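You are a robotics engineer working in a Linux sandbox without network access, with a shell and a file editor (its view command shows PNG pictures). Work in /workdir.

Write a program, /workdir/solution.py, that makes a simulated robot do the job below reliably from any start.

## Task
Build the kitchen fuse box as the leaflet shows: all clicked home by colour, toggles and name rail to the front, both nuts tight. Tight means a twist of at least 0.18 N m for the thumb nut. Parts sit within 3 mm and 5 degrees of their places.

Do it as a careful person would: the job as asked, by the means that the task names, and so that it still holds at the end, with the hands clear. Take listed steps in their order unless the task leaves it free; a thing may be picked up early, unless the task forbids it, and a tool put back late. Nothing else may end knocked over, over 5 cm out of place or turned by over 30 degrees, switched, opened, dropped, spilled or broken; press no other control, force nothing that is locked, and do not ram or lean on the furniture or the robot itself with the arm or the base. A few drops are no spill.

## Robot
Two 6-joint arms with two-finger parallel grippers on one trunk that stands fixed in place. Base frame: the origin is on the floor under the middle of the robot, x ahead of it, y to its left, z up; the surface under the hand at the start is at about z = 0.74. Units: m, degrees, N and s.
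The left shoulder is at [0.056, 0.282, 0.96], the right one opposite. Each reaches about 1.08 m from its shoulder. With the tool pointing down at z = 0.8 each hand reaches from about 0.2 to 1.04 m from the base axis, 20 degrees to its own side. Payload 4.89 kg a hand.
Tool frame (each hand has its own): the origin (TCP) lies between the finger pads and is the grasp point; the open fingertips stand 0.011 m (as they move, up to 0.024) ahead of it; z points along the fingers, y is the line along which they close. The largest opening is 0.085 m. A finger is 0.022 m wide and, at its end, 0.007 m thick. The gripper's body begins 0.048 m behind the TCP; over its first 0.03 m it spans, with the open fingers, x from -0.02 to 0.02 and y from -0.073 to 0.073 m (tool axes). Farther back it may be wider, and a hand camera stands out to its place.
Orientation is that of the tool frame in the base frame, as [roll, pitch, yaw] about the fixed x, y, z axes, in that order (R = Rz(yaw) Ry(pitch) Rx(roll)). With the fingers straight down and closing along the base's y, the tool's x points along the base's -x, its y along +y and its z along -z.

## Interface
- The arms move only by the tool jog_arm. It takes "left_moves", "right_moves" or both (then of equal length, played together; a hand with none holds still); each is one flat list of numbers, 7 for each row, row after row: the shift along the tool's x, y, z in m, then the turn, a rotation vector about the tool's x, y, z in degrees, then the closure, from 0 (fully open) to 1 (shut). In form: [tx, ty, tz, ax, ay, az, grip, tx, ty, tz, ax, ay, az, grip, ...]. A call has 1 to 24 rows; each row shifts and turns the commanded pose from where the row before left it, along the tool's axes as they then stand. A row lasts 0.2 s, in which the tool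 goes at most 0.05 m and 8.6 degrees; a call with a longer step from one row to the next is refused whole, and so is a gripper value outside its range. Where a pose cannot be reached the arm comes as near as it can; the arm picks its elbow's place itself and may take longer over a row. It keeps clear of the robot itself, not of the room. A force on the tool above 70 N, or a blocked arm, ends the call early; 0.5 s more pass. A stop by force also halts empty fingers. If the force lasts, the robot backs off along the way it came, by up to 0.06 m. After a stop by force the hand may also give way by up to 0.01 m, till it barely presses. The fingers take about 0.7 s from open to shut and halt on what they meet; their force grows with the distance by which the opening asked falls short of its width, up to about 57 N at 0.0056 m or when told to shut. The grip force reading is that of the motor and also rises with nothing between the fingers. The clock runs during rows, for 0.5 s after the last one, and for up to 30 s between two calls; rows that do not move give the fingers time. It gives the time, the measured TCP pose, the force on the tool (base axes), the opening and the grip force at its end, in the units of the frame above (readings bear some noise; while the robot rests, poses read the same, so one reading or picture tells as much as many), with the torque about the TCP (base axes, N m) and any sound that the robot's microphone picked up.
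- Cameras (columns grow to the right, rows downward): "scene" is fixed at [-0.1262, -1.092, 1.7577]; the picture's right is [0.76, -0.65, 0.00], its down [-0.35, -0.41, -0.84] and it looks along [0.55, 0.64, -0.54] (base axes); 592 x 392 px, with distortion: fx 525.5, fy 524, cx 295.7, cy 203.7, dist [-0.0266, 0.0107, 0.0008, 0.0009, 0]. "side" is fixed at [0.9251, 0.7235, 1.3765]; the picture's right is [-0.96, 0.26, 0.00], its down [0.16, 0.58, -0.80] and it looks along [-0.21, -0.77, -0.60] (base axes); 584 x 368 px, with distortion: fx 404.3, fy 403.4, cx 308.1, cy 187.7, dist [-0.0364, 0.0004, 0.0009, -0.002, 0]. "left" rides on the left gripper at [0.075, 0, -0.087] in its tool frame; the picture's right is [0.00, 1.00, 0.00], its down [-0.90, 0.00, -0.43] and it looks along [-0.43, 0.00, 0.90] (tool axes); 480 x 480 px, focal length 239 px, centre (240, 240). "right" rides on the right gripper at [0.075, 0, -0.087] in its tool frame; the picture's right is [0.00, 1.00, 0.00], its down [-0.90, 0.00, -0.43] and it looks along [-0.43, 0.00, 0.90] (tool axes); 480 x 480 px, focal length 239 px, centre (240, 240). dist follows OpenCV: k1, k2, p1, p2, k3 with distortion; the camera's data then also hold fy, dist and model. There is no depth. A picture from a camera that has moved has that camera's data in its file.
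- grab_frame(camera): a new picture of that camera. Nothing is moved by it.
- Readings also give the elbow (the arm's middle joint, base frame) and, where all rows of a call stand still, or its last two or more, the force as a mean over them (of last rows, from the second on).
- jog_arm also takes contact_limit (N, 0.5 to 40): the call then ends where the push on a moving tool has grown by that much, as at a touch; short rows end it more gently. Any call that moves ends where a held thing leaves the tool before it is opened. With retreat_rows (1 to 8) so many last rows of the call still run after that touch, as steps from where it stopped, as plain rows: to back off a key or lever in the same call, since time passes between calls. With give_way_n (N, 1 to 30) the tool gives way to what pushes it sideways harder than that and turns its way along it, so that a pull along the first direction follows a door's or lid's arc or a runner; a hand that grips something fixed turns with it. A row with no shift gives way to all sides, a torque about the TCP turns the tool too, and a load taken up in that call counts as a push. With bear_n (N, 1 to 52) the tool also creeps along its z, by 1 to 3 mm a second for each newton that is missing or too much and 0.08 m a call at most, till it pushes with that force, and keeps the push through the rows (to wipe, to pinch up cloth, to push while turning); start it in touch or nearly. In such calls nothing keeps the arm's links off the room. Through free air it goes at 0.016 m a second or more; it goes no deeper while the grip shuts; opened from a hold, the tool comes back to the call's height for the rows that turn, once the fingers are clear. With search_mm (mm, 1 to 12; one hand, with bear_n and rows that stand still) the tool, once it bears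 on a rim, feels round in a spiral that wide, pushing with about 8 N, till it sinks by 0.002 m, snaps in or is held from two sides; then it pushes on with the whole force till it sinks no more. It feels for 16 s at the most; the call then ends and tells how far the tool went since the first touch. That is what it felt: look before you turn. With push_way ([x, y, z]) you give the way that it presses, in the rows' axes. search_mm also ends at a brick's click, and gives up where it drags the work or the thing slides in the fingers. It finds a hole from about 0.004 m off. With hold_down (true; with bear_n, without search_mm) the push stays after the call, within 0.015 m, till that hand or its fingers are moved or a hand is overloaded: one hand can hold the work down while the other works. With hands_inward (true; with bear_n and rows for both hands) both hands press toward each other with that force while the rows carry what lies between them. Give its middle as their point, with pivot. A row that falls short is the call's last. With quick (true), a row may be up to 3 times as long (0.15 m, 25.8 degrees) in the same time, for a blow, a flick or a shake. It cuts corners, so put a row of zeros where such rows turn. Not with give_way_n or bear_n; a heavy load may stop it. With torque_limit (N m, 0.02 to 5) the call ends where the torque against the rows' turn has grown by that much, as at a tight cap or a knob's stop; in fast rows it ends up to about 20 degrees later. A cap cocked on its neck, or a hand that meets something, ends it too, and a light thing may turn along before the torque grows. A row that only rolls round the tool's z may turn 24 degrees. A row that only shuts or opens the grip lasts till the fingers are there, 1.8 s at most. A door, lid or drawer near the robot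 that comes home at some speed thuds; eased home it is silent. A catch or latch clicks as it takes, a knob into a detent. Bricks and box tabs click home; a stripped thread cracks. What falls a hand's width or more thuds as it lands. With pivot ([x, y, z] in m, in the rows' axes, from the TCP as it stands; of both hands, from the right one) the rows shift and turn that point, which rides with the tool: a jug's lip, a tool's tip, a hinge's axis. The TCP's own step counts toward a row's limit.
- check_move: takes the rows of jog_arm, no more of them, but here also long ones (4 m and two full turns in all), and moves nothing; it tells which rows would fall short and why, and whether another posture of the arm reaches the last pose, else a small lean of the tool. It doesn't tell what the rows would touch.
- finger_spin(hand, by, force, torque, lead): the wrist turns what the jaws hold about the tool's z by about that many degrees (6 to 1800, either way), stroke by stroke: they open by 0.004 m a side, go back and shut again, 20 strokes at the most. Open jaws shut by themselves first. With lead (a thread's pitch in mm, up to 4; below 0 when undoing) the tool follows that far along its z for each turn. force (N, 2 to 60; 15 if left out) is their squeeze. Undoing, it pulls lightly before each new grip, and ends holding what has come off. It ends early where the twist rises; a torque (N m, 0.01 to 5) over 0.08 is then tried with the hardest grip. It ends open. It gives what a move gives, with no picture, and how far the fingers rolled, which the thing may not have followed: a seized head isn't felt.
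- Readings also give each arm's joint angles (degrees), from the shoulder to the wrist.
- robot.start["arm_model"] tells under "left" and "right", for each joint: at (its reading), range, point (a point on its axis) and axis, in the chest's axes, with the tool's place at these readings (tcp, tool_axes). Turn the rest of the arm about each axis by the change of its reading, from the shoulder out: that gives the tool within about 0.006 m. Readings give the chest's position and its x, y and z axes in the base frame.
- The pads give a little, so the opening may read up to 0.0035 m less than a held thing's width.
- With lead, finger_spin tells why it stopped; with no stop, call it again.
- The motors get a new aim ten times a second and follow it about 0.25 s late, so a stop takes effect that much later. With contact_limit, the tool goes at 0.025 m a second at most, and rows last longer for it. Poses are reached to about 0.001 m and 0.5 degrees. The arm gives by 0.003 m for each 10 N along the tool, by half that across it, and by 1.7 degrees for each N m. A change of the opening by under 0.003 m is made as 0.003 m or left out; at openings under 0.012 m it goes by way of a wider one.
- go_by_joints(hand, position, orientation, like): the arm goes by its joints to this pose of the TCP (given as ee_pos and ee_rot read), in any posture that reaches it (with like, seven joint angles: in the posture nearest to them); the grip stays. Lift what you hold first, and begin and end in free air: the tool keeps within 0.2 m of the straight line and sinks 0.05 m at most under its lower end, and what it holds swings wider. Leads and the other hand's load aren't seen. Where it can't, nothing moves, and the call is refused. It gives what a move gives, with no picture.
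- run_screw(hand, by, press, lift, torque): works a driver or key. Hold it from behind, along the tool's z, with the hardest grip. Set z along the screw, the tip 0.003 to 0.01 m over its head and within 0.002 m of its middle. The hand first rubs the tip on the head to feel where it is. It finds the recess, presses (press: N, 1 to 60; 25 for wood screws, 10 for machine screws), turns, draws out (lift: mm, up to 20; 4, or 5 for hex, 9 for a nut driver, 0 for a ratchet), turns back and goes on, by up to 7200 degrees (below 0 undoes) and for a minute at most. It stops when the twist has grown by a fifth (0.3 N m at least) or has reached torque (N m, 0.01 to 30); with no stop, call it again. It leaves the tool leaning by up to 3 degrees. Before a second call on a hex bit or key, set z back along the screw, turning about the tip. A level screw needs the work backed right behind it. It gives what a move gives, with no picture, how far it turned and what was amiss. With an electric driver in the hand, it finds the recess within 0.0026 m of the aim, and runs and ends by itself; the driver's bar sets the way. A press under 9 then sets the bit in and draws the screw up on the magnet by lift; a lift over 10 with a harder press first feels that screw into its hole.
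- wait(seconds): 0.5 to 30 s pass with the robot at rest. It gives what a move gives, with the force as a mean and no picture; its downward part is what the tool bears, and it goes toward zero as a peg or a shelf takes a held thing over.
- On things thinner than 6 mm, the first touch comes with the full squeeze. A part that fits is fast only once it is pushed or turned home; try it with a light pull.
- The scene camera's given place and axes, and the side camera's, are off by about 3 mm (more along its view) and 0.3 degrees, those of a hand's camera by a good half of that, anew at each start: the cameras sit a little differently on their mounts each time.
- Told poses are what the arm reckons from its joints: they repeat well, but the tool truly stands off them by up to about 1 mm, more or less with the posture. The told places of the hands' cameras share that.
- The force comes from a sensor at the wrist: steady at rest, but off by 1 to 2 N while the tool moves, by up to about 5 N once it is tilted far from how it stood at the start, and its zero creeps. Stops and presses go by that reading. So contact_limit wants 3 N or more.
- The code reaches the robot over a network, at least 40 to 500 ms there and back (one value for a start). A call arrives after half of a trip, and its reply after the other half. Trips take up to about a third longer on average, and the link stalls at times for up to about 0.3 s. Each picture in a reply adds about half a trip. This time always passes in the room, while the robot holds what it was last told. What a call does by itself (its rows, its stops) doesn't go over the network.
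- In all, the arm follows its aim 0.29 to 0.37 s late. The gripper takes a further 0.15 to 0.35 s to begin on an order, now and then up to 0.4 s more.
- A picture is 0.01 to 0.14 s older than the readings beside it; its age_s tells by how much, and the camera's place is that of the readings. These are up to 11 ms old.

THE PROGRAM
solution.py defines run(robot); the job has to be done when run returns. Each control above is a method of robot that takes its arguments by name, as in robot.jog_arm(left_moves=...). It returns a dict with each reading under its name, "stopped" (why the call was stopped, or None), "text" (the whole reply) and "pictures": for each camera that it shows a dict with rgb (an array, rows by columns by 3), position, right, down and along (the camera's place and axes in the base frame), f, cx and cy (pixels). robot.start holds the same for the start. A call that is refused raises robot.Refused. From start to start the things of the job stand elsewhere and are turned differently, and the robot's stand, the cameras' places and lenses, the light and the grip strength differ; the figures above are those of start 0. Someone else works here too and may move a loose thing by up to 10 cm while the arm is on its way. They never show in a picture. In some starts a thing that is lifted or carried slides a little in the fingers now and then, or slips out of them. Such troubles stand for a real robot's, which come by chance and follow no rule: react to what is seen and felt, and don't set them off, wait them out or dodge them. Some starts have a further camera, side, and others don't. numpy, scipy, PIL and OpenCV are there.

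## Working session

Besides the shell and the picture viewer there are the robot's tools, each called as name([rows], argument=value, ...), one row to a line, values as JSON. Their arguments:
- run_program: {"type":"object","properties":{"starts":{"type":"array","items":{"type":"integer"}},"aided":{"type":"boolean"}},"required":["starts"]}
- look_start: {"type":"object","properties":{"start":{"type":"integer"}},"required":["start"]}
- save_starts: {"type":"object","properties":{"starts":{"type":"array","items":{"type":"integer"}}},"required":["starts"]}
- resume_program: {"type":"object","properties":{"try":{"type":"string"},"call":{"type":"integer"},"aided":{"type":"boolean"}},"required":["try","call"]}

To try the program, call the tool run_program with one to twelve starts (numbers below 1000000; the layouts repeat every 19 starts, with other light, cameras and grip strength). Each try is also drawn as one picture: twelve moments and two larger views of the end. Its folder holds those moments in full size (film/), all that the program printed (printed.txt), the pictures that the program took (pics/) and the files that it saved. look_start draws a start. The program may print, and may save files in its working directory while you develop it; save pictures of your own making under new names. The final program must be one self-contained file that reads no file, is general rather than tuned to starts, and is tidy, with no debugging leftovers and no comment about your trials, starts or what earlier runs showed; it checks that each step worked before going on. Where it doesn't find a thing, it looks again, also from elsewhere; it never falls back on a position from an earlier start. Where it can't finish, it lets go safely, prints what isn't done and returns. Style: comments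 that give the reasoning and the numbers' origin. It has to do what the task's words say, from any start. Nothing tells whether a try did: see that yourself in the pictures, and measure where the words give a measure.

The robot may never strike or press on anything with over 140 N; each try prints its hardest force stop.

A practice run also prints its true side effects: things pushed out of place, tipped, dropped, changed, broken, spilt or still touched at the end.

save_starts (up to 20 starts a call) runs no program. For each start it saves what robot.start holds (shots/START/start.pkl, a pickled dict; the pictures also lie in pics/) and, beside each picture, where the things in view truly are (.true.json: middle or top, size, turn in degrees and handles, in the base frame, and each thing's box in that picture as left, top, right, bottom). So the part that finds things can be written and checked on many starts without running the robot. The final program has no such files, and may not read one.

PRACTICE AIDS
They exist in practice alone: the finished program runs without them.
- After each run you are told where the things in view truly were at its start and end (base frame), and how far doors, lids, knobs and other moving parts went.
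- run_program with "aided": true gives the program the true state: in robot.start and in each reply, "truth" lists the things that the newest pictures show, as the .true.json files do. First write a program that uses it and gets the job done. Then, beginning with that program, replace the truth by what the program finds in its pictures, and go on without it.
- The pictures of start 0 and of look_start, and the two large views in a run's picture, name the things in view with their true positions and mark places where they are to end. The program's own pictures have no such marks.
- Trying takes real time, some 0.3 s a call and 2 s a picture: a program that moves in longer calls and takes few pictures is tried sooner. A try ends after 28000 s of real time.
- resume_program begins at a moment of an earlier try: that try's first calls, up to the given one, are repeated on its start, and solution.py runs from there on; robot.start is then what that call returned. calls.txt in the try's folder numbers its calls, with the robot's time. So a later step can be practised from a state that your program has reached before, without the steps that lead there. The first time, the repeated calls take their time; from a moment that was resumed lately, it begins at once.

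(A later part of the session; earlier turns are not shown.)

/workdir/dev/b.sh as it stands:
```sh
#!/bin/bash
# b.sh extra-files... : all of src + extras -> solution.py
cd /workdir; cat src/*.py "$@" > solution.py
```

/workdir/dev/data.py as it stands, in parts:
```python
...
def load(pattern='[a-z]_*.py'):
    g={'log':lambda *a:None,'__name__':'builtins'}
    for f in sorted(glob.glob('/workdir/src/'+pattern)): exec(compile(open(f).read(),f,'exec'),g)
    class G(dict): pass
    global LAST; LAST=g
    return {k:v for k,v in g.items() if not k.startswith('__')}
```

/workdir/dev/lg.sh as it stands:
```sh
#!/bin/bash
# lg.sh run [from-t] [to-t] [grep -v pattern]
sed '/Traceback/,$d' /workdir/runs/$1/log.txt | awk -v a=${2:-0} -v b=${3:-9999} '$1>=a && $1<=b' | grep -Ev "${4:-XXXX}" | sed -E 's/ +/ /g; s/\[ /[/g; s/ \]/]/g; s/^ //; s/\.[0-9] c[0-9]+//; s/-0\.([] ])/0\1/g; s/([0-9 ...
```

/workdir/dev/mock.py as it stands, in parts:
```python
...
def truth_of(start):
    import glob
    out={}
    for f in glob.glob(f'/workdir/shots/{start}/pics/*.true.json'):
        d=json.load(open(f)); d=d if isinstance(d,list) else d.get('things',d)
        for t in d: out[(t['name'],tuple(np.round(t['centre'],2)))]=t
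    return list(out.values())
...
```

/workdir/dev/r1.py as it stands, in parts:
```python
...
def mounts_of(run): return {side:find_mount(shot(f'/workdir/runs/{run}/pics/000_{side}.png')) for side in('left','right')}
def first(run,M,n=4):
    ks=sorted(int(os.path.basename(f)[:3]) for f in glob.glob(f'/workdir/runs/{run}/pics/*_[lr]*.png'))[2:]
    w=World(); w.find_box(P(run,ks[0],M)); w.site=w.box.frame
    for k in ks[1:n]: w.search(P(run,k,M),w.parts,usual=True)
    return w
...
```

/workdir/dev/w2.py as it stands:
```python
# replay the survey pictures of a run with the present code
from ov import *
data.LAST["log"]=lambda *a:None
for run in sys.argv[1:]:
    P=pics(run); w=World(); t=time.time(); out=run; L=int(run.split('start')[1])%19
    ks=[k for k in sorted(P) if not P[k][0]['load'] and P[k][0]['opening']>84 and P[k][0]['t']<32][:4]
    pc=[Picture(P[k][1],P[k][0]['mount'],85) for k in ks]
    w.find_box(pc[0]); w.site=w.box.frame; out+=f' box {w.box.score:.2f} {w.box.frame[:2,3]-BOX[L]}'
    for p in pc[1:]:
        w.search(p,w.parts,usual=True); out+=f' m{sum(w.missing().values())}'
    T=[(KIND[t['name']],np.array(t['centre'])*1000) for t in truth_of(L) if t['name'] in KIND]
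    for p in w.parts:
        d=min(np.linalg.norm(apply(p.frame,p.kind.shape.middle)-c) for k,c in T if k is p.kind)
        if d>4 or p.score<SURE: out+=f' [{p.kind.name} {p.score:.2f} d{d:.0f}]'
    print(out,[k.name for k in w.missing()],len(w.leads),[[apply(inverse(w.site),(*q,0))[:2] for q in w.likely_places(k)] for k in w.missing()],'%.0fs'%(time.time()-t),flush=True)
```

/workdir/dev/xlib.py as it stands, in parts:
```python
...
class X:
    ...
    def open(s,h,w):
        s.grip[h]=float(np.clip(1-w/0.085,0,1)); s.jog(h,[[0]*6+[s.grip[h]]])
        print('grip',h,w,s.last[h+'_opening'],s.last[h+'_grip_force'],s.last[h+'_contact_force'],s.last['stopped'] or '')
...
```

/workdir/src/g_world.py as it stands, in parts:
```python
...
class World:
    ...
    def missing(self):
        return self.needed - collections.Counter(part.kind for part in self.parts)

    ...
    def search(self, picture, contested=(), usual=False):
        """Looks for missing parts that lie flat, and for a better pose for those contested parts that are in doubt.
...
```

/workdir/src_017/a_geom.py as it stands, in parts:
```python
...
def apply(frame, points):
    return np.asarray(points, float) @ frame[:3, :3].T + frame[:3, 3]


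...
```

```bash
cd /workdir/dev; python - <<'E'
import re
def rd(p):
    import glob
    return {int(l.split()[0]):l.strip() for f in glob.glob(p) for l in open(f)}
a,b=rd('../tmp/w5_base?.txt'),rd('../tmp/w5_new?.txt')
for k in sorted(a):
    x,y=(re.sub(r' \d+s$','',s) for s in (a[k],b[k]))
    if re.sub(r'0\.\d\d','',x)!=re.sub(r'0\.\d\d','',y): print(a[k][:200]);print(b[k][:200])
print([sum(int(re.search(r'(\d+)s$',l)[1]) for l in d.values()) for d in (a,b)])
E
export OMP_NUM_THREADS=1 OPENBLAS_NUM_THREADS=1; sed -i 's/w.likely_places(k)\]/w.likely_places(k,w.glimpses)]/' w2.py; (python w2.py $(cd ../runs; ls -d 016_*) > ../tmp/w2_new.txt 2>&1 &); timeout 500 python toy.py 7 1 0.1 2>&1 | tail -12; cat ../tmp/w2_new.txt | cut -c1-220
```

```text
33 241 17  yellow breaker(67) 0.62 d1 a2 L;  ['LOST grey breaker', 'LOST red breaker', 'LOST blue breaker'] 105s
33 241 17  yellow breaker(67) 0.62 d1 a2 L; ['EXTRA blue breaker'] ['LOST grey breaker', 'LOST red breaker', 'LOST blue breaker'] 99s
[907, 820]
  548    found thumb nut 0.84 [ 159.1 -109.7    7.1] up [ 0. -0.  1.]
  548  plan thumb nut left seat (0, 0) cost 30 tests 6/506 room 6.0 6.0 zone 0 lean 0 0 w 27.0 43 37 tip [0.  0.  6.5]
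  551    review thumb nut 0.87 1.00 [ 0.   0.  -0.1] [ 0. -0.  0.]
  568    gap 8.130772756832698
  578    stroke 331.8070421422009 [0. 0. 0.] [0. 0. 0.] 
  586    stroke 331.80709074930473 [0. 0. 0.] [0. 0. 0.] 
  594    stroke 331.8070421422009 [0. 0. 0.] [0. 0. 0.] 
  603    stroke 331.8070421422009 [0. 0. 0.] [0. 0. 0.] 
  611    stroke 331.8070421422009 [0. 0. 0.] [0. 0. 0.] 
  619    stroke 331.8070421422009 [0. 0. 0.] [0. 0. 0.] 
The fuse box is built.
END t 627.7187348398459 cpu 54.19751488400003
016_start248 box 0.80 [ 0.9 -0.2] m5 m1 m0 [earth bar 0.48 d1] [] 0 [] 9s
016_start250 box 0.79 [-1.  -0.9] m6 m2 m0 [neutral bar 0.57 d0] [] 0 [] 8s
016_start252 box 0.79 [ 0.2 -0.5] m5 m2 [neutral bar 0.56 d1] ['earth bar', 'busbar'] 1 [[array([278. ,  90.8])], []] 7s
016_start254 box 0.69 [1.8 2.3] m6 m2 [red breaker 0.46 d2] ['busbar', 'cover'] 0 [[array([125.2,  12.5])], []] 7s
016_start255 box 0.86 [0.4 1.8] m4 m1 m0 [] 0 [] 7s
016_start256 box 0.72 [ 1.7 -1.6] m4 m2 m0 [] 0 [] 7s
016_start257 box 0.81 [-0.1  1.4] m5 m1 m0 [] 0 [] 8s
016_start260 box 0.79 [ 0.6 -0.5] m4 m2 ['busbar', 'thumb nut'] 0 [[], [array([393.4, -67.2]), array([-268.6,   72.4])]] 7s
016_start261 box 0.84 [-0.9 -1.2] m4 m1 ['busbar'] 0 [[array([123.4,  16.3])]] 7s
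016_start263 box 0.84 [1.9 0.2] m5 m3 m1 ['earth leakage switch'] 0 [[]] 11s
016_start264 box 0.77 [1.1 0.6] m6 m2 [thumb nut 0.58 d1] ['earth bar', 'busbar'] 1 [[], []] 7s
```

```bash
cd /workdir/dev; export OMP_NUM_THREADS=1 OPENBLAS_NUM_THREADS=1; sed -i "s#glob.glob('/workdir/src/'+pattern)#glob.glob('/workdir/'+os.environ.get('SRC','src')+'/'+pattern)#" data.py; cat > w6.py <<'E'
# first survey of clean runs with the present code
from r1 import *
data.LAST["log"]=lambda *a:None
for run in sys.argv[1:]:
    L=int(run.split('start')[1])%19; w=first(run,mounts_of(run)); out=run
    T=[(KIND[t['name']],np.array(t['centre'])*1000) for t in truth_of(L) if t['name'] in KIND]
    for p in w.parts:
        d=min(np.linalg.norm(apply(p.frame,p.kind.shape.middle)-c) for k,c in T if k is p.kind)
        if d>4.5 or p.score<0.5: out+=f' [{p.kind.name} {p.score:.2f} d{d:.0f}]'
    print(out,[k.name for k in w.missing()],len(w.leads),flush=True)
E
R=$(cd ../runs; ls -d 017_* 019_*); (SRC=src_017 python w6.py $R > ../tmp/w6_a.txt 2>&1 &); python w6.py $R > ../tmp/w6_b.txt 2>&1; sleep 15; diff ../tmp/w6_a.txt ../tmp/w6_b.txt; echo; cat ../tmp/w6_b.txt
```

```text
2c2
< 017_start267 [earth bar 0.46 d1] [] 0
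---
> 017_start267 ['earth bar'] 0
5c5
< 017_start270 [earth bar 0.62 d9] ['earth leakage switch'] 0
---
> 017_start270 ['earth leakage switch'] 0
7c7
< 017_start272 ['earth bar'] 0
---
> 017_start272 ['earth bar', 'earth leakage switch'] 0

017_start266 [] 0
017_start267 ['earth bar'] 0
017_start268 [] 0
017_start269 [] 0
017_start270 ['earth leakage switch'] 0
017_start271 ['earth bar'] 0
017_start272 ['earth bar', 'earth leakage switch'] 0
017_start273 ['yellow breaker'] 0
017_start274 [] 0
017_start275 [] 0
017_start276 [] 0
017_start277 [neutral bar 0.65 d7] ['earth leakage switch'] 0
019_start278 [] 0
019_start279 [] 0
019_start280 [] 0
019_start281 [] 0
019_start282 ['earth leakage switch'] 0
019_start283 ['earth bar'] 1
019_start284 [] 0
019_start292 [] 0
019_start294 [] 0
019_start298 [] 0
019_start302 ['earth bar'] 1
019_start303 [] 0
```

```bash
cd /workdir; dev/b.sh dev/wrap.py dev/e11.py; python -m py_compile solution.py
```

```text
(no output)
```

run_program(starts=[304,305,306,307,310,312,314,315,316,317,319,320], aided=true)

```text
start 304: the program ran to its end; ended at 786 s after 265 calls; force stops 0; side effects: none; picture: runs/020_start304/film.png
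truly, at the start (base frame, m): fuse box cover middle [0.845, 0.277, 0.787], turned -90.0 degrees; earth leakage switch middle [0.646, -0.197, 0.769], turned -78.0 degrees; hob breaker middle [0.835, -0.33, 0.787], turned -90.0 degrees; appliance breaker middle [0.705, -0.27, 0.787], turned -90.0 degrees; appliance breaker middle [0.835, -0.19, 0.787], turned -90.0 degrees; socket breaker middle [0.705, -0.375, 0.787], turned -90.0 degrees; socket breaker middle [0.835, -0.26, 0.787], turned -90.0 degrees; light breaker middle [0.705, -0.322, 0.787], turned -90.0 degrees; neutral bar middle [0.918, -0.033, 0.758], turned -159.0 degrees; earth bar middle [0.895, 0.026, 0.758], turned 158.0 degrees; comb busbar middle [0.676, 0.315, 0.774], turned -90.0 degrees; thumb nut middle [0.655, 0.19, 0.758], turned -90.0 degrees; thumb nut middle [0.716, 0.209, 0.758], turned 97.0 degrees; fuse box base middle [0.755, 0.0, 0.8], turned -90.0 degrees
truly, at the end (base frame, m): fuse box cover middle [0.845, 0.277, 0.787], turned -90.0 degrees; earth leakage switch middle [0.754, 0.054, 0.814], turned -91.0 degrees; hob breaker middle [0.754, 0.027, 0.814], turned -90.0 degrees; appliance breaker middle [0.705, -0.27, 0.787], turned -90.0 degrees; appliance breaker middle [0.753, 0.009, 0.814], turned -90.0 degrees; socket breaker middle [0.705, -0.375, 0.787], turned -90.0 degrees; socket breaker middle [0.835, -0.26, 0.787], turned -90.0 degrees; light breaker middle [0.705, -0.322, 0.787], turned -90.0 degrees; neutral bar middle [0.813, 0.045, 0.788], turned -91.0 degrees; earth bar middle [0.812, -0.045, 0.788], turned 90.0 degrees; comb busbar middle [0.676, 0.315, 0.774], turned -90.0 degrees; thumb nut middle [0.655, 0.19, 0.758], turned -90.0 degrees; thumb nut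 middle [0.716, 0.209, 0.758], turned 97.0 degrees
Trying again: things round the neutral bar are not as they were seen
Trying again: the neutral bar has left the fingers
Trying again: the earth bar has left the fingers
Trying again: the earth leakage switch has left the fingers
Trying again: the yellow breaker has left the fingers
Trying again: the blue breaker has left the fingers
The fuse box is built.

start 305: the program ran to its end; ended at 832 s after 352 calls; force stops 0; side effects: none; picture: runs/020_start305/film.png
truly, at the start (base frame, m): fuse box cover middle [0.845, 0.327, 0.787], turned -90.0 degrees; earth leakage switch middle [0.685, -0.136, 0.769], turned -90.0 degrees; hob breaker middle [0.835, -0.28, 0.787], turned -90.0 degrees; appliance breaker middle [0.705, -0.22, 0.787], turned -90.0 degrees; appliance breaker middle [0.835, -0.14, 0.787], turned -90.0 degrees; socket breaker middle [0.705, -0.325, 0.787], turned -90.0 degrees; socket breaker middle [0.835, -0.21, 0.787], turned -90.0 degrees; light breaker middle [0.705, -0.272, 0.787], turned -90.0 degrees; neutral bar middle [0.899, -0.046, 0.758], turned -115.0 degrees; earth bar middle [0.948, 0.21, 0.758], turned 90.0 degrees; comb busbar middle [0.676, 0.365, 0.774], turned -90.0 degrees; thumb nut middle [0.655, 0.24, 0.758], turned -90.0 degrees; thumb nut middle [0.734, 0.249, 0.758], turned -112.0 degrees; fuse box base middle [0.755, 0.05, 0.8], turned -90.0 degrees
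truly, at the end (base frame, m): fuse box cover middle [0.845, 0.327, 0.787], turned -90.0 degrees; earth leakage switch middle [0.752, 0.104, 0.814], turned -90.0 degrees; hob breaker middle [0.753, 0.077, 0.814], turned -90.0 degrees; appliance breaker middle [0.705, -0.22, 0.787], turned -90.0 degrees; appliance breaker middle [0.753, 0.059, 0.814], turned -90.0 degrees; socket breaker middle [0.705, -0.325, 0.787], turned -90.0 degrees; socket breaker middle [0.835, -0.21, 0.787], turned -90.0 degrees; light breaker middle [0.705, -0.272, 0.787], turned -90.0 degrees; neutral bar middle [0.811, 0.096, 0.788], turned -91.0 degrees; earth bar middle [0.812, 0.006, 0.788], turned 90.0 degrees; comb busbar middle [0.676, 0.365, 0.774], turned -90.0 degrees; thumb nut middle [0.655, 0.24, 0.758], turned -90.0 degrees; thumb nut middle [0.734, 0.249, 0.758], turned -112.0 degrees
Trying again: something is in the way of the fingers
Trying again: the neutral bar has left the fingers
Trying again: the earth bar has left the fingers
Trying again: the earth bar has left the fingers
Trying again: the earth leakage switch has left the fingers
Trying again: the yellow breaker has left the fingers
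Trying again: the yellow breaker has left the fingers
Trying again: the blue breaker has left the fingers
The fuse box is built.

start 306: the program ran to its end; ended at 633 s after 266 calls; force stops 0; side effects: none; picture: runs/020_start306/film.png
truly, at the start (base frame, m): fuse box cover middle [0.745, 0.227, 0.787], turned -90.0 degrees; earth leakage switch middle [0.605, -0.25, 0.787], turned -90.0 degrees; hob breaker middle [0.735, -0.38, 0.787], turned -90.0 degrees; appliance breaker middle [0.605, -0.32, 0.787], turned -90.0 degrees; appliance breaker middle [0.735, -0.24, 0.787], turned -90.0 degrees; socket breaker middle [0.605, -0.425, 0.787], turned -90.0 degrees; socket breaker middle [0.735, -0.31, 0.787], turned -90.0 degrees; light breaker middle [0.605, -0.372, 0.787], turned -90.0 degrees; neutral bar middle [0.81, -0.11, 0.762], turned -96.0 degrees; earth bar middle [0.798, 0.071, 0.758], turned -13.0 degrees; comb busbar middle [0.576, 0.265, 0.774], turned -90.0 degrees; thumb nut middle [0.555, 0.14, 0.758], turned -90.0 degrees; thumb nut middle [0.615, 0.14, 0.758], turned -90.0 degrees; fuse box base middle [0.655, -0.05, 0.8], turned -90.0 degrees; wiring board middle [0.685, -0.05, 0.756], turned -90.0 degrees
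truly, at the end (base frame, m): fuse box cover middle [0.745, 0.227, 0.787], turned -90.0 degrees; earth leakage switch middle [0.655, 0.004, 0.814], turned -90.0 degrees; hob breaker middle [0.655, -0.023, 0.814], turned -90.0 degrees; appliance breaker middle [0.655, -0.059, 0.814], turned -90.0 degrees; appliance breaker middle [0.655, -0.041, 0.814], turned -90.0 degrees; socket breaker middle [0.655, -0.077, 0.814], turned -90.0 degrees; socket breaker middle [0.655, -0.095, 0.814], turned -90.0 degrees; light breaker middle [0.655, -0.113, 0.814], turned -90.0 degrees; neutral bar middle [0.81, -0.11, 0.762], turned -96.0 degrees; earth bar middle [0.798, 0.071, 0.758], turned -13.0 degrees; comb busbar middle [0.614, -0.05, 0.824], turned -90.0 degrees; thumb nut middle [0.555, 0.14, 0.758], turned -90.0 degrees; thumb nut middle [0.615, 0.14, 0.758], turned -90.0 degrees
Trying again: the earth leakage switch has left the fingers
Trying again: the blue breaker has left the fingers
Trying again: the grey breaker has left the fingers
Trying again: the red breaker has left the fingers
Trying again: the busbar has left the fingers
The fuse box is built.

start 307: the program ran to its end; ended at 632 s after 253 calls; force stops 0; side effects: none; picture: runs/020_start307/film.png
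truly, at the start (base frame, m): fuse box cover middle [0.845, 0.227, 0.787], turned -90.0 degrees; earth leakage switch middle [0.705, -0.25, 0.787], turned -90.0 degrees; hob breaker middle [0.835, -0.38, 0.787], turned -90.0 degrees; appliance breaker middle [0.705, -0.32, 0.787], turned -90.0 degrees; appliance breaker middle [0.835, -0.24, 0.787], turned -90.0 degrees; socket breaker middle [0.705, -0.425, 0.787], turned -90.0 degrees; socket breaker middle [0.835, -0.31, 0.787], turned -90.0 degrees; light breaker middle [0.705, -0.372, 0.787], turned -90.0 degrees; neutral bar middle [0.945, -0.126, 0.758], turned 97.0 degrees; earth bar middle [0.906, 0.055, 0.758], turned 92.0 degrees; comb busbar middle [0.676, 0.265, 0.774], turned -90.0 degrees; thumb nut middle [0.655, 0.14, 0.758], turned -90.0 degrees; thumb nut middle [0.731, 0.136, 0.758], turned -122.0 degrees; fuse box base middle [0.755, -0.05, 0.8], turned -90.0 degrees
truly, at the end (base frame, m): fuse box cover middle [0.845, 0.227, 0.787], turned -90.0 degrees; earth leakage switch middle [0.756, 0.004, 0.814], turned -90.0 degrees; hob breaker middle [0.756, -0.023, 0.814], turned -90.0 degrees; appliance breaker middle [0.756, -0.059, 0.814], turned -90.0 degrees; appliance breaker middle [0.756, -0.041, 0.814], turned -90.0 degrees; socket breaker middle [0.756, -0.095, 0.814], turned -90.0 degrees; socket breaker middle [0.756, -0.077, 0.814], turned -90.0 degrees; light breaker middle [0.756, -0.113, 0.814], turned -90.0 degrees; neutral bar middle [0.945, -0.126, 0.758], turned 97.0 degrees; earth bar middle [0.906, 0.055, 0.758], turned 92.0 degrees; comb busbar middle [0.715, -0.05, 0.824], turned -90.0 degrees; thumb nut middle [0.655, 0.14, 0.758], turned -90.0 degrees; thumb nut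 middle [0.731, 0.136, 0.758], turned -122.0 degrees
Trying again: the earth leakage switch has left the fingers
Trying again: the blue breaker has left the fingers
Trying again: the red breaker has left the fingers
Trying again: the busbar has left the fingers
The fuse box is built.

start 310: the program ran to its end; ended at 673 s after 291 calls; force stops 0; side effects: none; picture: runs/020_start310/film.png
truly, at the start (base frame, m): fuse box cover middle [0.745, 0.227, 0.787], turned -90.0 degrees; earth leakage switch middle [0.521, -0.296, 0.769], turned 168.0 degrees; hob breaker middle [0.735, -0.38, 0.787], turned -90.0 degrees; appliance breaker middle [0.605, -0.32, 0.787], turned -90.0 degrees; appliance breaker middle [0.735, -0.24, 0.787], turned -90.0 degrees; socket breaker middle [0.605, -0.425, 0.787], turned -90.0 degrees; socket breaker middle [0.735, -0.31, 0.787], turned -90.0 degrees; light breaker middle [0.605, -0.372, 0.787], turned -90.0 degrees; neutral bar middle [0.786, -0.121, 0.758], turned 94.0 degrees; earth bar middle [0.51, -0.048, 0.757], turned 53.0 degrees; comb busbar middle [0.576, 0.265, 0.774], turned -90.0 degrees; thumb nut middle [0.555, 0.14, 0.758], turned -90.0 degrees; thumb nut middle [0.607, 0.133, 0.758], turned -143.0 degrees; fuse box base middle [0.655, -0.05, 0.8], turned -90.0 degrees; wiring board middle [0.685, -0.05, 0.756], turned -90.0 degrees
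truly, at the end (base frame, m): fuse box cover middle [0.657, -0.048, 0.814], turned -90.0 degrees; earth leakage switch middle [0.656, 0.005, 0.814], turned -90.0 degrees; hob breaker middle [0.656, -0.022, 0.814], turned -90.0 degrees; appliance breaker middle [0.656, -0.058, 0.814], turned -90.0 degrees; appliance breaker middle [0.656, -0.04, 0.814], turned -90.0 degrees; socket breaker middle [0.656, -0.094, 0.814], turned -90.0 degrees; socket breaker middle [0.656, -0.076, 0.814], turned -90.0 degrees; light breaker middle [0.656, -0.112, 0.814], turned -90.0 degrees; neutral bar middle [0.786, -0.121, 0.758], turned 94.0 degrees; earth bar middle [0.509, -0.047, 0.756], turned 54.0 degrees; comb busbar middle [0.614, -0.049, 0.824], turned -90.0 degrees; thumb nut middle [0.656, 0.051, 0.851], turned -44.0 degrees; thumb nut middle [0.607, 0.133, 0.758], turned -143.0 degrees
Trying again: the busbar has left the fingers
Trying again: the cover has left the fingers
Trying again: the thumb nut has left the fingers
The fuse box is built.

start 312: the program ran to its end; ended at 786 s after 299 calls; force stops 0; side effects: none; picture: runs/020_start312/film.png
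truly, at the start (base frame, m): fuse box cover middle [0.795, 0.327, 0.787], turned -90.0 degrees; earth leakage switch middle [0.596, -0.113, 0.769], turned 109.0 degrees; hob breaker middle [0.785, -0.28, 0.787], turned -90.0 degrees; appliance breaker middle [0.655, -0.22, 0.787], turned -90.0 degrees; appliance breaker middle [0.785, -0.14, 0.787], turned -90.0 degrees; socket breaker middle [0.655, -0.325, 0.787], turned -90.0 degrees; socket breaker middle [0.785, -0.21, 0.787], turned -90.0 degrees; light breaker middle [0.655, -0.272, 0.787], turned -90.0 degrees; neutral bar middle [0.871, -0.111, 0.758], turned 48.0 degrees; earth bar middle [0.824, 0.074, 0.758], turned 83.0 degrees; comb busbar middle [0.626, 0.365, 0.774], turned -90.0 degrees; thumb nut middle [0.605, 0.24, 0.758], turned -90.0 degrees; thumb nut middle [0.665, 0.24, 0.758], turned -90.0 degrees; fuse box base middle [0.705, 0.05, 0.8], turned -90.0 degrees; wiring board middle [0.735, 0.05, 0.756], turned -90.0 degrees
truly, at the end (base frame, m): fuse box cover middle [0.795, 0.327, 0.787], turned -90.0 degrees; earth leakage switch middle [0.706, 0.104, 0.814], turned -90.0 degrees; hob breaker middle [0.706, 0.077, 0.814], turned -89.0 degrees; appliance breaker middle [0.655, -0.22, 0.787], turned -90.0 degrees; appliance breaker middle [0.706, 0.059, 0.814], turned -89.0 degrees; socket breaker middle [0.655, -0.325, 0.787], turned -90.0 degrees; socket breaker middle [0.785, -0.21, 0.787], turned -90.0 degrees; light breaker middle [0.655, -0.272, 0.787], turned -90.0 degrees; neutral bar middle [0.765, 0.095, 0.788], turned 90.0 degrees; earth bar middle [0.765, 0.005, 0.788], turned -90.0 degrees; comb busbar middle [0.626, 0.365, 0.774], turned -90.0 degrees; thumb nut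 middle [0.605, 0.24, 0.758], turned -90.0 degrees; thumb nut middle [0.665, 0.24, 0.758], turned -90.0 degrees
Trying again: things round the earth leakage switch are not as they were seen
Trying again: things round the earth leakage switch are not as they were seen
Trying again: the neutral bar has left the fingers
Trying again: the earth bar has left the fingers
Trying again: the earth bar does not go home
Trying again: the earth leakage switch has left the fingers
Trying again: the yellow breaker has left the fingers
Trying again: the blue breaker has left the fingers
The fuse box is built.

start 314: the program ran to its end; ended at 622 s after 252 calls; force stops 0; side effects: none; picture: runs/020_start314/film.png
truly, at the start (base frame, m): fuse box cover middle [0.745, 0.327, 0.787], turned -90.0 degrees; earth leakage switch middle [0.602, -0.145, 0.769], turned 38.0 degrees; hob breaker middle [0.735, -0.28, 0.787], turned -90.0 degrees; appliance breaker middle [0.605, -0.22, 0.787], turned -90.0 degrees; appliance breaker middle [0.735, -0.14, 0.787], turned -90.0 degrees; socket breaker middle [0.605, -0.325, 0.787], turned -90.0 degrees; socket breaker middle [0.735, -0.21, 0.787], turned -90.0 degrees; light breaker middle [0.605, -0.272, 0.787], turned -90.0 degrees; neutral bar middle [0.832, -0.031, 0.758], turned 55.0 degrees; earth bar middle [0.83, 0.072, 0.758], turned -9.0 degrees; comb busbar middle [0.576, 0.365, 0.774], turned -90.0 degrees; thumb nut middle [0.555, 0.24, 0.758], turned -90.0 degrees; thumb nut middle [0.615, 0.24, 0.758], turned -90.0 degrees; fuse box base middle [0.655, 0.05, 0.8], turned -90.0 degrees; wiring board middle [0.685, 0.05, 0.756], turned -90.0 degrees
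truly, at the end (base frame, m): fuse box cover middle [0.745, 0.327, 0.787], turned -90.0 degrees; earth leakage switch middle [0.655, 0.104, 0.814], turned -90.0 degrees; hob breaker middle [0.655, 0.077, 0.814], turned -90.0 degrees; appliance breaker middle [0.605, -0.22, 0.787], turned -90.0 degrees; appliance breaker middle [0.655, 0.059, 0.814], turned -90.0 degrees; socket breaker middle [0.605, -0.325, 0.787], turned -90.0 degrees; socket breaker middle [0.735, -0.21, 0.787], turned -90.0 degrees; light breaker middle [0.605, -0.272, 0.787], turned -90.0 degrees; neutral bar middle [0.714, 0.095, 0.788], turned -90.0 degrees; earth bar middle [0.714, 0.005, 0.788], turned -90.0 degrees; comb busbar middle [0.576, 0.365, 0.774], turned -90.0 degrees; thumb nut middle [0.555, 0.24, 0.758], turned -90.0 degrees; thumb nut middle [0.615, 0.24, 0.758], turned -90.0 degrees
Trying again: the neutral bar has left the fingers
Trying again: the earth bar has left the fingers
Trying again: the earth leakage switch has left the fingers
Trying again: the yellow breaker has left the fingers
Trying again: the blue breaker has left the fingers
The fuse box is built.

start 315: the program ran to its end; ended at 980 s after 339 calls; force stops 0; side effects: none; picture: runs/020_start315/film.png
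truly, at the start (base frame, m): fuse box cover middle [0.745, 0.327, 0.787], turned -90.0 degrees; earth leakage switch middle [0.506, -0.033, 0.767], turned 180.0 degrees; hob breaker middle [0.735, -0.28, 0.787], turned -90.0 degrees; appliance breaker middle [0.605, -0.22, 0.787], turned -90.0 degrees; appliance breaker middle [0.735, -0.14, 0.787], turned -90.0 degrees; socket breaker middle [0.605, -0.325, 0.787], turned -90.0 degrees; socket breaker middle [0.735, -0.21, 0.787], turned -90.0 degrees; light breaker middle [0.605, -0.272, 0.787], turned -90.0 degrees; neutral bar middle [0.824, 0.032, 0.758], turned 177.0 degrees; earth bar middle [0.835, 0.088, 0.758], turned 48.0 degrees; comb busbar middle [0.576, 0.365, 0.774], turned -90.0 degrees; thumb nut middle [0.555, 0.24, 0.758], turned -90.0 degrees; thumb nut middle [0.615, 0.24, 0.758], turned -90.0 degrees; fuse box base middle [0.655, 0.05, 0.8], turned -90.0 degrees; wiring board middle [0.685, 0.05, 0.756], turned -90.0 degrees
truly, at the end (base frame, m): fuse box cover middle [0.656, 0.048, 0.814], turned -90.0 degrees; earth leakage switch middle [0.655, 0.104, 0.814], turned -89.0 degrees; hob breaker middle [0.655, 0.077, 0.814], turned -90.0 degrees; appliance breaker middle [0.655, 0.041, 0.814], turned -89.0 degrees; appliance breaker middle [0.655, 0.059, 0.814], turned -89.0 degrees; socket breaker middle [0.655, 0.005, 0.814], turned -90.0 degrees; socket breaker middle [0.655, 0.023, 0.814], turned -90.0 degrees; light breaker middle [0.655, -0.013, 0.814], turned -90.0 degrees; neutral bar middle [0.824, 0.032, 0.758], turned 177.0 degrees; earth bar middle [0.835, 0.088, 0.758], turned 48.0 degrees; comb busbar middle [0.615, 0.05, 0.824], turned -90.0 degrees; thumb nut middle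 [0.555, 0.24, 0.758], turned -90.0 degrees; thumb nut middle [0.615, 0.24, 0.758], turned -90.0 degrees; fuse box base middle [0.655, 0.05, 0.8], turned -90.0 degrees; wiring board middle [0.685, 0.05, 0.756], turned -90.0 degrees; fuse box leaflet middle [0.975, 0.05, 0.873], turned -90.0 degrees
Trying again: the busbar has left the fingers
Trying again: the fingers have missed the busbar
Trying again: the cover has left the fingers
Trying again: things round the cover are not as they were seen
Trying again: the fingers have missed the cover
Trying again: things round the cover are not as they were seen
Trying again: things round the cover are not as they were seen
Trying again: things round the cover are not as they were seen
Trying again: things round the cover are not as they were seen
Trying again: things round the cover are not as they were seen
Trying again: things round the cover are not as they were seen
dev limit

start 316: the program ran to its end; ended at 954 s after 324 calls; force stops 0; side effects: none; picture: runs/020_start316/film.png
truly, at the start (base frame, m): fuse box cover middle [0.895, 0.327, 0.787], turned -90.0 degrees; earth leakage switch middle [0.755, -0.15, 0.787], turned -90.0 degrees; hob breaker middle [0.885, -0.28, 0.787], turned -90.0 degrees; appliance breaker middle [0.755, -0.22, 0.787], turned -90.0 degrees; appliance breaker middle [0.885, -0.14, 0.787], turned -90.0 degrees; socket breaker middle [0.755, -0.325, 0.787], turned -90.0 degrees; socket breaker middle [0.885, -0.21, 0.787], turned -90.0 degrees; light breaker middle [0.755, -0.272, 0.787], turned -90.0 degrees; neutral bar middle [0.962, 0.016, 0.758], turned -176.0 degrees; earth bar middle [0.681, 0.134, 0.758], turned 71.0 degrees; comb busbar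 middle [0.726, 0.365, 0.774], turned -90.0 degrees; thumb nut middle [0.705, 0.24, 0.758], turned -90.0 degrees; thumb nut middle [0.776, 0.242, 0.758], turned -16.0 degrees
truly, at the end (base frame, m): fuse box cover middle [0.895, 0.327, 0.787], turned -90.0 degrees; earth leakage switch middle [0.805, 0.104, 0.814], turned -90.0 degrees; hob breaker middle [0.805, 0.077, 0.814], turned -90.0 degrees; appliance breaker middle [0.805, 0.059, 0.814], turned -91.0 degrees; appliance breaker middle [0.805, 0.041, 0.814], turned -90.0 degrees; socket breaker middle [0.805, 0.005, 0.814], turned -90.0 degrees; socket breaker middle [0.805, 0.023, 0.814], turned -90.0 degrees; light breaker middle [0.805, -0.013, 0.814], turned -90.0 degrees; neutral bar middle [0.962, 0.016, 0.758], turned -176.0 degrees; earth bar middle [0.681, 0.134, 0.758], turned 71.0 degrees; comb busbar middle [0.585, 0.063, 0.753], turned -22.0 degrees; thumb nut middle [0.705, 0.24, 0.758], turned -90.0 degrees; thumb nut middle [0.776, 0.242, 0.758], turned -16.0 degrees; fuse box base middle [0.805, 0.05, 0.8], turned -90.0 degrees; wiring board middle [0.835, 0.05, 0.756], turned -90.0 degrees
Trying again: the right hand has fallen short
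Trying again: the blue breaker has left the fingers
Trying again: the grey breaker has left the fingers
Trying again: the red breaker has left the fingers
Trying again: the busbar has left the fingers
dev limit

start 317: the program ran to its end; ended at 633 s after 263 calls; force stops 0; side effects: none; picture: runs/020_start317/film.png
truly, at the start (base frame, m): fuse box cover middle [0.895, 0.277, 0.787], turned -90.0 degrees; earth leakage switch middle [0.755, -0.2, 0.787], turned -90.0 degrees; hob breaker middle [0.885, -0.33, 0.787], turned -90.0 degrees; appliance breaker middle [0.755, -0.27, 0.787], turned -90.0 degrees; appliance breaker middle [0.885, -0.19, 0.787], turned -90.0 degrees; socket breaker middle [0.755, -0.375, 0.787], turned -90.0 degrees; socket breaker middle [0.885, -0.26, 0.787], turned -90.0 degrees; light breaker middle [0.755, -0.322, 0.787], turned -90.0 degrees; neutral bar middle [0.957, -0.032, 0.758], turned 19.0 degrees; earth bar middle [0.952, 0.091, 0.758], turned 87.0 degrees; comb busbar middle [0.726, 0.315, 0.774], turned -90.0 degrees; thumb nut middle [0.705, 0.19, 0.758], turned -90.0 degrees; thumb nut middle [0.765, 0.174, 0.758], turned -74.0 degrees; fuse box base middle [0.805, 0.0, 0.8], turned -90.0 degrees; wiring board middle [0.835, 0.0, 0.756], turned -90.0 degrees
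truly, at the end (base frame, m): fuse box cover middle [0.895, 0.277, 0.787], turned -90.0 degrees; earth leakage switch middle [0.805, 0.054, 0.814], turned -90.0 degrees; hob breaker middle [0.805, 0.027, 0.814], turned -90.0 degrees; appliance breaker middle [0.805, -0.009, 0.814], turned -90.0 degrees; appliance breaker middle [0.805, 0.009, 0.814], turned -90.0 degrees; socket breaker middle [0.805, -0.045, 0.814], turned -90.0 degrees; socket breaker middle [0.805, -0.027, 0.814], turned -90.0 degrees; light breaker middle [0.805, -0.063, 0.814], turned -90.0 degrees; neutral bar middle [0.957, -0.032, 0.758], turned 19.0 degrees; earth bar middle [0.952, 0.091, 0.758], turned 87.0 degrees; comb busbar middle [0.765, 0.0, 0.824], turned -90.0 degrees; thumb nut middle [0.705, 0.19, 0.758], turned -90.0 degrees; thumb nut middle [0.765, 0.174, 0.758], turned -74.0 degrees
Trying again: the earth leakage switch has left the fingers
Trying again: the grey breaker has left the fingers
Trying again: the red breaker has left the fingers
Trying again: the busbar has left the fingers
The fuse box is built.

start 319: the program ran to its end; ended at 968 s after 363 calls; force stops 0; side effects: none; picture: runs/020_start319/film.png
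truly, at the start (base frame, m): fuse box cover middle [0.895, 0.177, 0.787], turned -90.0 degrees; earth leakage switch middle [0.736, -0.318, 0.769], turned -117.0 degrees; hob breaker middle [0.885, -0.43, 0.787], turned -90.0 degrees; appliance breaker middle [0.755, -0.37, 0.787], turned -90.0 degrees; appliance breaker middle [0.885, -0.29, 0.787], turned -90.0 degrees; socket breaker middle [0.755, -0.475, 0.787], turned -90.0 degrees; socket breaker middle [0.885, -0.36, 0.787], turned -90.0 degrees; light breaker middle [0.755, -0.422, 0.787], turned -90.0 degrees; neutral bar middle [0.977, -0.261, 0.758], turned 101.0 degrees; earth bar middle [0.973, -0.048, 0.758], turned -13.0 degrees; comb busbar middle [0.726, 0.215, 0.774], turned -90.0 degrees; thumb nut middle [0.705, 0.09, 0.758], turned -90.0 degrees; thumb nut middle [0.763, 0.104, 0.758], turned 171.0 degrees; fuse box base middle [0.805, -0.1, 0.8], turned -90.0 degrees; wiring board middle [0.835, -0.1, 0.756], turned -90.0 degrees
truly, at the end (base frame, m): fuse box cover middle [0.895, 0.177, 0.787], turned -90.0 degrees; earth leakage switch middle [0.805, -0.046, 0.814], turned -90.0 degrees; hob breaker middle [0.805, -0.073, 0.814], turned -90.0 degrees; appliance breaker middle [0.805, -0.109, 0.814], turned -90.0 degrees; appliance breaker middle [0.805, -0.091, 0.814], turned -90.0 degrees; socket breaker middle [0.805, -0.145, 0.814], turned -90.0 degrees; socket breaker middle [0.805, -0.127, 0.814], turned -90.0 degrees; light breaker middle [0.805, -0.163, 0.814], turned -90.0 degrees; neutral bar middle [0.977, -0.261, 0.758], turned 101.0 degrees; earth bar middle [0.973, -0.047, 0.758], turned -13.0 degrees; comb busbar middle [0.577, -0.116, 0.753], turned 173.0 degrees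; thumb nut middle [0.705, 0.09, 0.758], turned -90.0 degrees; thumb nut middle [0.763, 0.104, 0.758], turned 171.0 degrees; fuse box base middle [0.805, -0.1, 0.8], turned -90.0 degrees; wiring board middle [0.835, -0.1, 0.756], turned -90.0 degrees
Trying again: the earth leakage switch has left the fingers
Trying again: the yellow breaker has left the fingers
Trying again: the red breaker has left the fingers
Trying again: things round the busbar are not as they were seen
Trying again: the busbar has left the fingers
Trying again: things round the busbar are not as they were seen
Trying again: something is in the way of the fingers
Trying again: something is in the way of the fingers
Trying again: something is in the way of the fingers
Trying again: the fingers have missed the busbar
dev limit

start 320: the program ran to its end; ended at 742 s after 336 calls; force stops 0; side effects: none; picture: runs/020_start320/film.png
truly, at the start (base frame, m): fuse box cover middle [0.745, 0.227, 0.787], turned -90.0 degrees; earth leakage switch middle [0.513, 0.019, 0.769], turned -175.0 degrees; hob breaker middle [0.735, -0.38, 0.787], turned -90.0 degrees; appliance breaker middle [0.605, -0.32, 0.787], turned -90.0 degrees; appliance breaker middle [0.735, -0.24, 0.787], turned -90.0 degrees; socket breaker middle [0.605, -0.425, 0.787], turned -90.0 degrees; socket breaker middle [0.735, -0.31, 0.787], turned -90.0 degrees; light breaker middle [0.605, -0.372, 0.787], turned -90.0 degrees; neutral bar middle [0.785, -0.143, 0.758], turned -82.0 degrees; earth bar middle [0.816, -0.008, 0.758], turned -141.0 degrees; comb busbar middle [0.576, 0.265, 0.774], turned -90.0 degrees; thumb nut middle [0.555, 0.14, 0.758], turned -90.0 degrees; thumb nut middle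 [0.615, 0.14, 0.758], turned -90.0 degrees; fuse box base middle [0.655, -0.05, 0.8], turned -90.0 degrees; wiring board middle [0.685, -0.05, 0.756], turned -90.0 degrees
truly, at the end (base frame, m): fuse box cover middle [0.654, -0.049, 0.814], turned -89.0 degrees; earth leakage switch middle [0.654, 0.004, 0.814], turned -90.0 degrees; hob breaker middle [0.654, -0.023, 0.814], turned -90.0 degrees; appliance breaker middle [0.655, -0.059, 0.814], turned -90.0 degrees; appliance breaker middle [0.655, -0.041, 0.814], turned -90.0 degrees; socket breaker middle [0.655, -0.095, 0.814], turned -90.0 degrees; socket breaker middle [0.655, -0.077, 0.814], turned -90.0 degrees; light breaker middle [0.655, -0.113, 0.814], turned -90.0 degrees; neutral bar middle [0.785, -0.143, 0.758], turned -82.0 degrees; earth bar middle [0.816, -0.008, 0.758], turned -141.0 degrees; comb busbar middle [0.614, -0.05, 0.824], turned -90.0 degrees; thumb nut middle [0.624, 0.168, 0.765], turned 131.0 degrees; thumb nut middle [0.654, 0.05, 0.851], turned -90.0 degrees
Trying again: the red breaker has left the fingers
Trying again: the cover has left the fingers
Trying again: the thumb nut has left the fingers
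Trying again: things round the thumb nut are not as they were seen
The fuse box is built.
```

```bash
cd /workdir; grep -n "DROP" runs/020_start315/log.txt | cut -c1-120; t=$(grep "DROP busbar" runs/020_start315/log.txt | awk '{print int($1)}'); dev/lg.sh 020_start315 $t 900 "press|carry|  box|pic [0-9]+ [a-z]+$" | head -90
```

```text
185: 419.4 c204 DROP busbar [-3.46 -2.94 20.  ] [-3.38 -1.88 20.77]
231: 569.4 c254 DROP cover [ 2.38  3.75 66.17] [ 2.   -0.62 63.68]
419 DROP busbar [-3.4 -2.94 20] [-3.3 -1.88 20.7]
422 TROUBLE the busbar has left the fingers
433 inspect [-2.0 -47.9] 4
433 review thumb nut 0.71 1.0 [2.41 1.4 -0.0] [-0.0 -0.01 0]
433 review neutral bar 0.66 1.0 [2.47 2.27 0] [0 0 -0.6]
433 found busbar 0.6 [-5.9 -122.63 11.5] up [0 -0.09 1]
433 found busbar 0.6 [-5.9 -122.63 11.5] up [0 -0.09 1]
433 found busbar 0.6 [-5.9 -122.63 11.5] up [0 -0.09 1]
433 plan busbar left seat (0, 0) cost 31 tests 6/472 room 6.0 6.0 zone 0 lean 5 0 w 7.0 16 17 tip [0 -9.5 15]
467 review busbar 0.62 0.8 [-1.1 -0.4 -1.0] [-0.03 4.9 0.0]
476 shut 0.0 [-0.2 0.04 1.2]
476 TROUBLE the fingers have missed the busbar
488 inspect [-5.5 -120.9] 4
488 found busbar 0.7 [-6.0 -119.94 7.0] up [0 0.35 0.9]
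488 plan busbar left seat (0, 0) cost 41 tests 6/400 room 4.0 6.0 zone 0 lean 21 0 w 7.0 23 17 tip [0 -9.5 15]
524 review busbar 0.87 0.9 [-0.8 0.6 -0.0] [0.0 -0.01 0.0]
529 shut 6.8 [-0.0 -0.94 0.8]
535 pic 54 left true-est [2.03 0.66 0.2] tilt 1
535 held 0.45 other 0.63 moved [0.0 -0.06 0.0] [1.4 -0.0 -3.7] [-0.04 3.09 0]
539 pic 55 left true-est [1.13 1.09 3.9] tilt 3
539 held 0.48 other 0.54 moved [-0.1 -0.08 0.0] [-0.18 0.02 9.8] [0 0.6 -0.0]
544 contact [-0.2 -0.08 5.6] [0.3 -0.13 0.0]
548 gap 2.47
550 STEP cover
550 plan cover left seat (0, 0) cost 22 tests 4/472 room 6.0 3.8 zone 0 lean 0 0 w 16.0 32 21 tip [0 -44 64]
554 review cover 0.88 0.9 [-0.44 1.0 -0.1] [-0.09 0.0 -0.0]
559 shut 16.1 [-0.1 -0.07 1.3]
569 DROP cover [2.38 3.75 66.1] [2 -0.62 63.6]
572 TROUBLE the cover has left the fingers
586 inspect [1.54 0.8] 4
586 find_box 0.19 1.0 [658.7 50.66 750.7]
586 review neutral bar 0.66 1.0 [1.4 2.2 -0.0] [0 0.01 0]
586 found cover 0.8 [1.36 1.26 63.5] up [0 0 1]
586 plan cover left seat (0, 0) cost 35 tests 22/872 room 2.9 3.8 zone 0 lean 0 0 w 16.0 32 21 tip [0 -44 67]
619 review cover 0.38 0.9 [-0.4 6.85 6.8] [-0.21 0.0 -0.0]
619 TROUBLE things round the cover are not as they were seen
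619 plan cover left seat (0, 0) cost 21 tests 4/872 room 5.9 3.8 zone 0 lean 0 0 w 16.0 25 21 tip [0 -44 64]
623 review cover 0.38 0.9 [-0.13 0.87 0.0] [-0.0 -0.01 0.0]
631 shut 0.0 [-0.73 0.22 3.0]
631 TROUBLE the fingers have missed the cover
646 inspect [-6.5 -1.2] 4
646 find_box 0.15 0.3 [1038.3 75.05 740]
646 review neutral bar 0.65 1.0 [2.08 2.2 -0.0] [0 0.0 -0.2]
646 found cover 0.8 [1.32 1.25 63.5] up [0 0 1]
646 plan cover left seat (0, 0) cost 43 tests 24/872 room 3.0 3.8 zone 0 lean 0 0 w 16.0 32 21 tip [0 -44 67]
679 review cover 0.36 0.9 [-0.44 6.62 6.8] [-0.14 0.0 -0.0]
679 TROUBLE things round the cover are not as they were seen
696 inspect [1.3 -0.7] 4
696 find_box 0.18 0.5 [988.8 -37.63 740.0]
696 review neutral bar 0.64 1.0 [1.94 2.3 -0.0] [0 0.0 -0.1]
696 found cover 0.8 [1.41 1.36 63.4] up [0 0 1]
696 plan cover left seat (0, 0) cost 50 tests 30/872 room 3.6 3.8 zone 0 lean 0 0 w 16.0 32 21 tip [4 -44 68.5]
729 review cover 0.46 0.9 [-0.6 -2.38 7] [-0.28 0.1 -0.0]
729 TROUBLE things round the cover are not as they were seen
746 inspect [3.6 -1.2] 4
746 find_box 0.18 0.4 [1009.5 -17.95 740.0]
746 review neutral bar 0.65 1.0 [1.65 2.3 -0.0] [0 0.0 -0.1]
746 found cover 0.8 [1.32 1.2 63.6] up [0 0 1]
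746 plan cover left seat (0, 0) cost 61 tests 20/872 room 3.0 3.8 zone 0 lean 0 0 w 16.0 32 21 tip [-8 -44 67]
779 review cover 0.37 0.9 [-0.34 6.27 6.7] [-0.18 0.11 0.0]
779 TROUBLE things round the cover are not as they were seen
796 inspect [-5.0 -1.0] 4
796 find_box 0.15 0.6 [974.75 63.01 740.0]
796 review neutral bar 0.63 1.0 [1.29 2.2 -0.0] [0 0.0 -0.2]
796 found cover 0.8 [1.27 1.24 63.5] up [0 0 1]
796 plan cover left seat (0, 0) cost 51 tests 10/872 room 2.8 3.8 zone 0 lean 0 0 w 16.0 32 21 tip [8 -44 67]
830 review cover 0.44 0.9 [-0.5 -2.72 6.9] [-0.18 0.1 -0.0]
830 TROUBLE things round the cover are not as they were seen
846 inspect [3.8 -1.2] 4
846 find_box 0.19 0.4 [1015.4 -18.65 740]
846 review neutral bar 0.62 1.0 [1.7 2.3 -0.0] [0 0.01 0.2]
846 found cover 0.8 [1.36 1.37 63.4] up [0 0 1]
846 plan cover left seat (0, 0) cost 44 tests 11/872 room 2.8 3.8 zone 0 lean 0 0 w 16.0 32 21 tip [0 -44 67]
879 review cover 0.38 0.9 [-0.34 5.67 6.9] [-0.24 0.12 0.0]
879 TROUBLE things round the cover are not as they were seen
896 inspect [-4.4 -0.8] 4
896 find_box 0.14 0.3 [955.6 -145.96 740]
896 review neutral bar 0.66 1.0 [1.4 2.0 -0.0] [0 0.0 -0.1]
896 found cover 0.8 [1.43 1.23 63.6] up [0 0 1]
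896 plan cover left seat (0, 0) cost 76 tests 11/872 room 3.0 3.8 zone 0 lean 0 0 w 16.0 32 21 tip [-8 -44 67]
```

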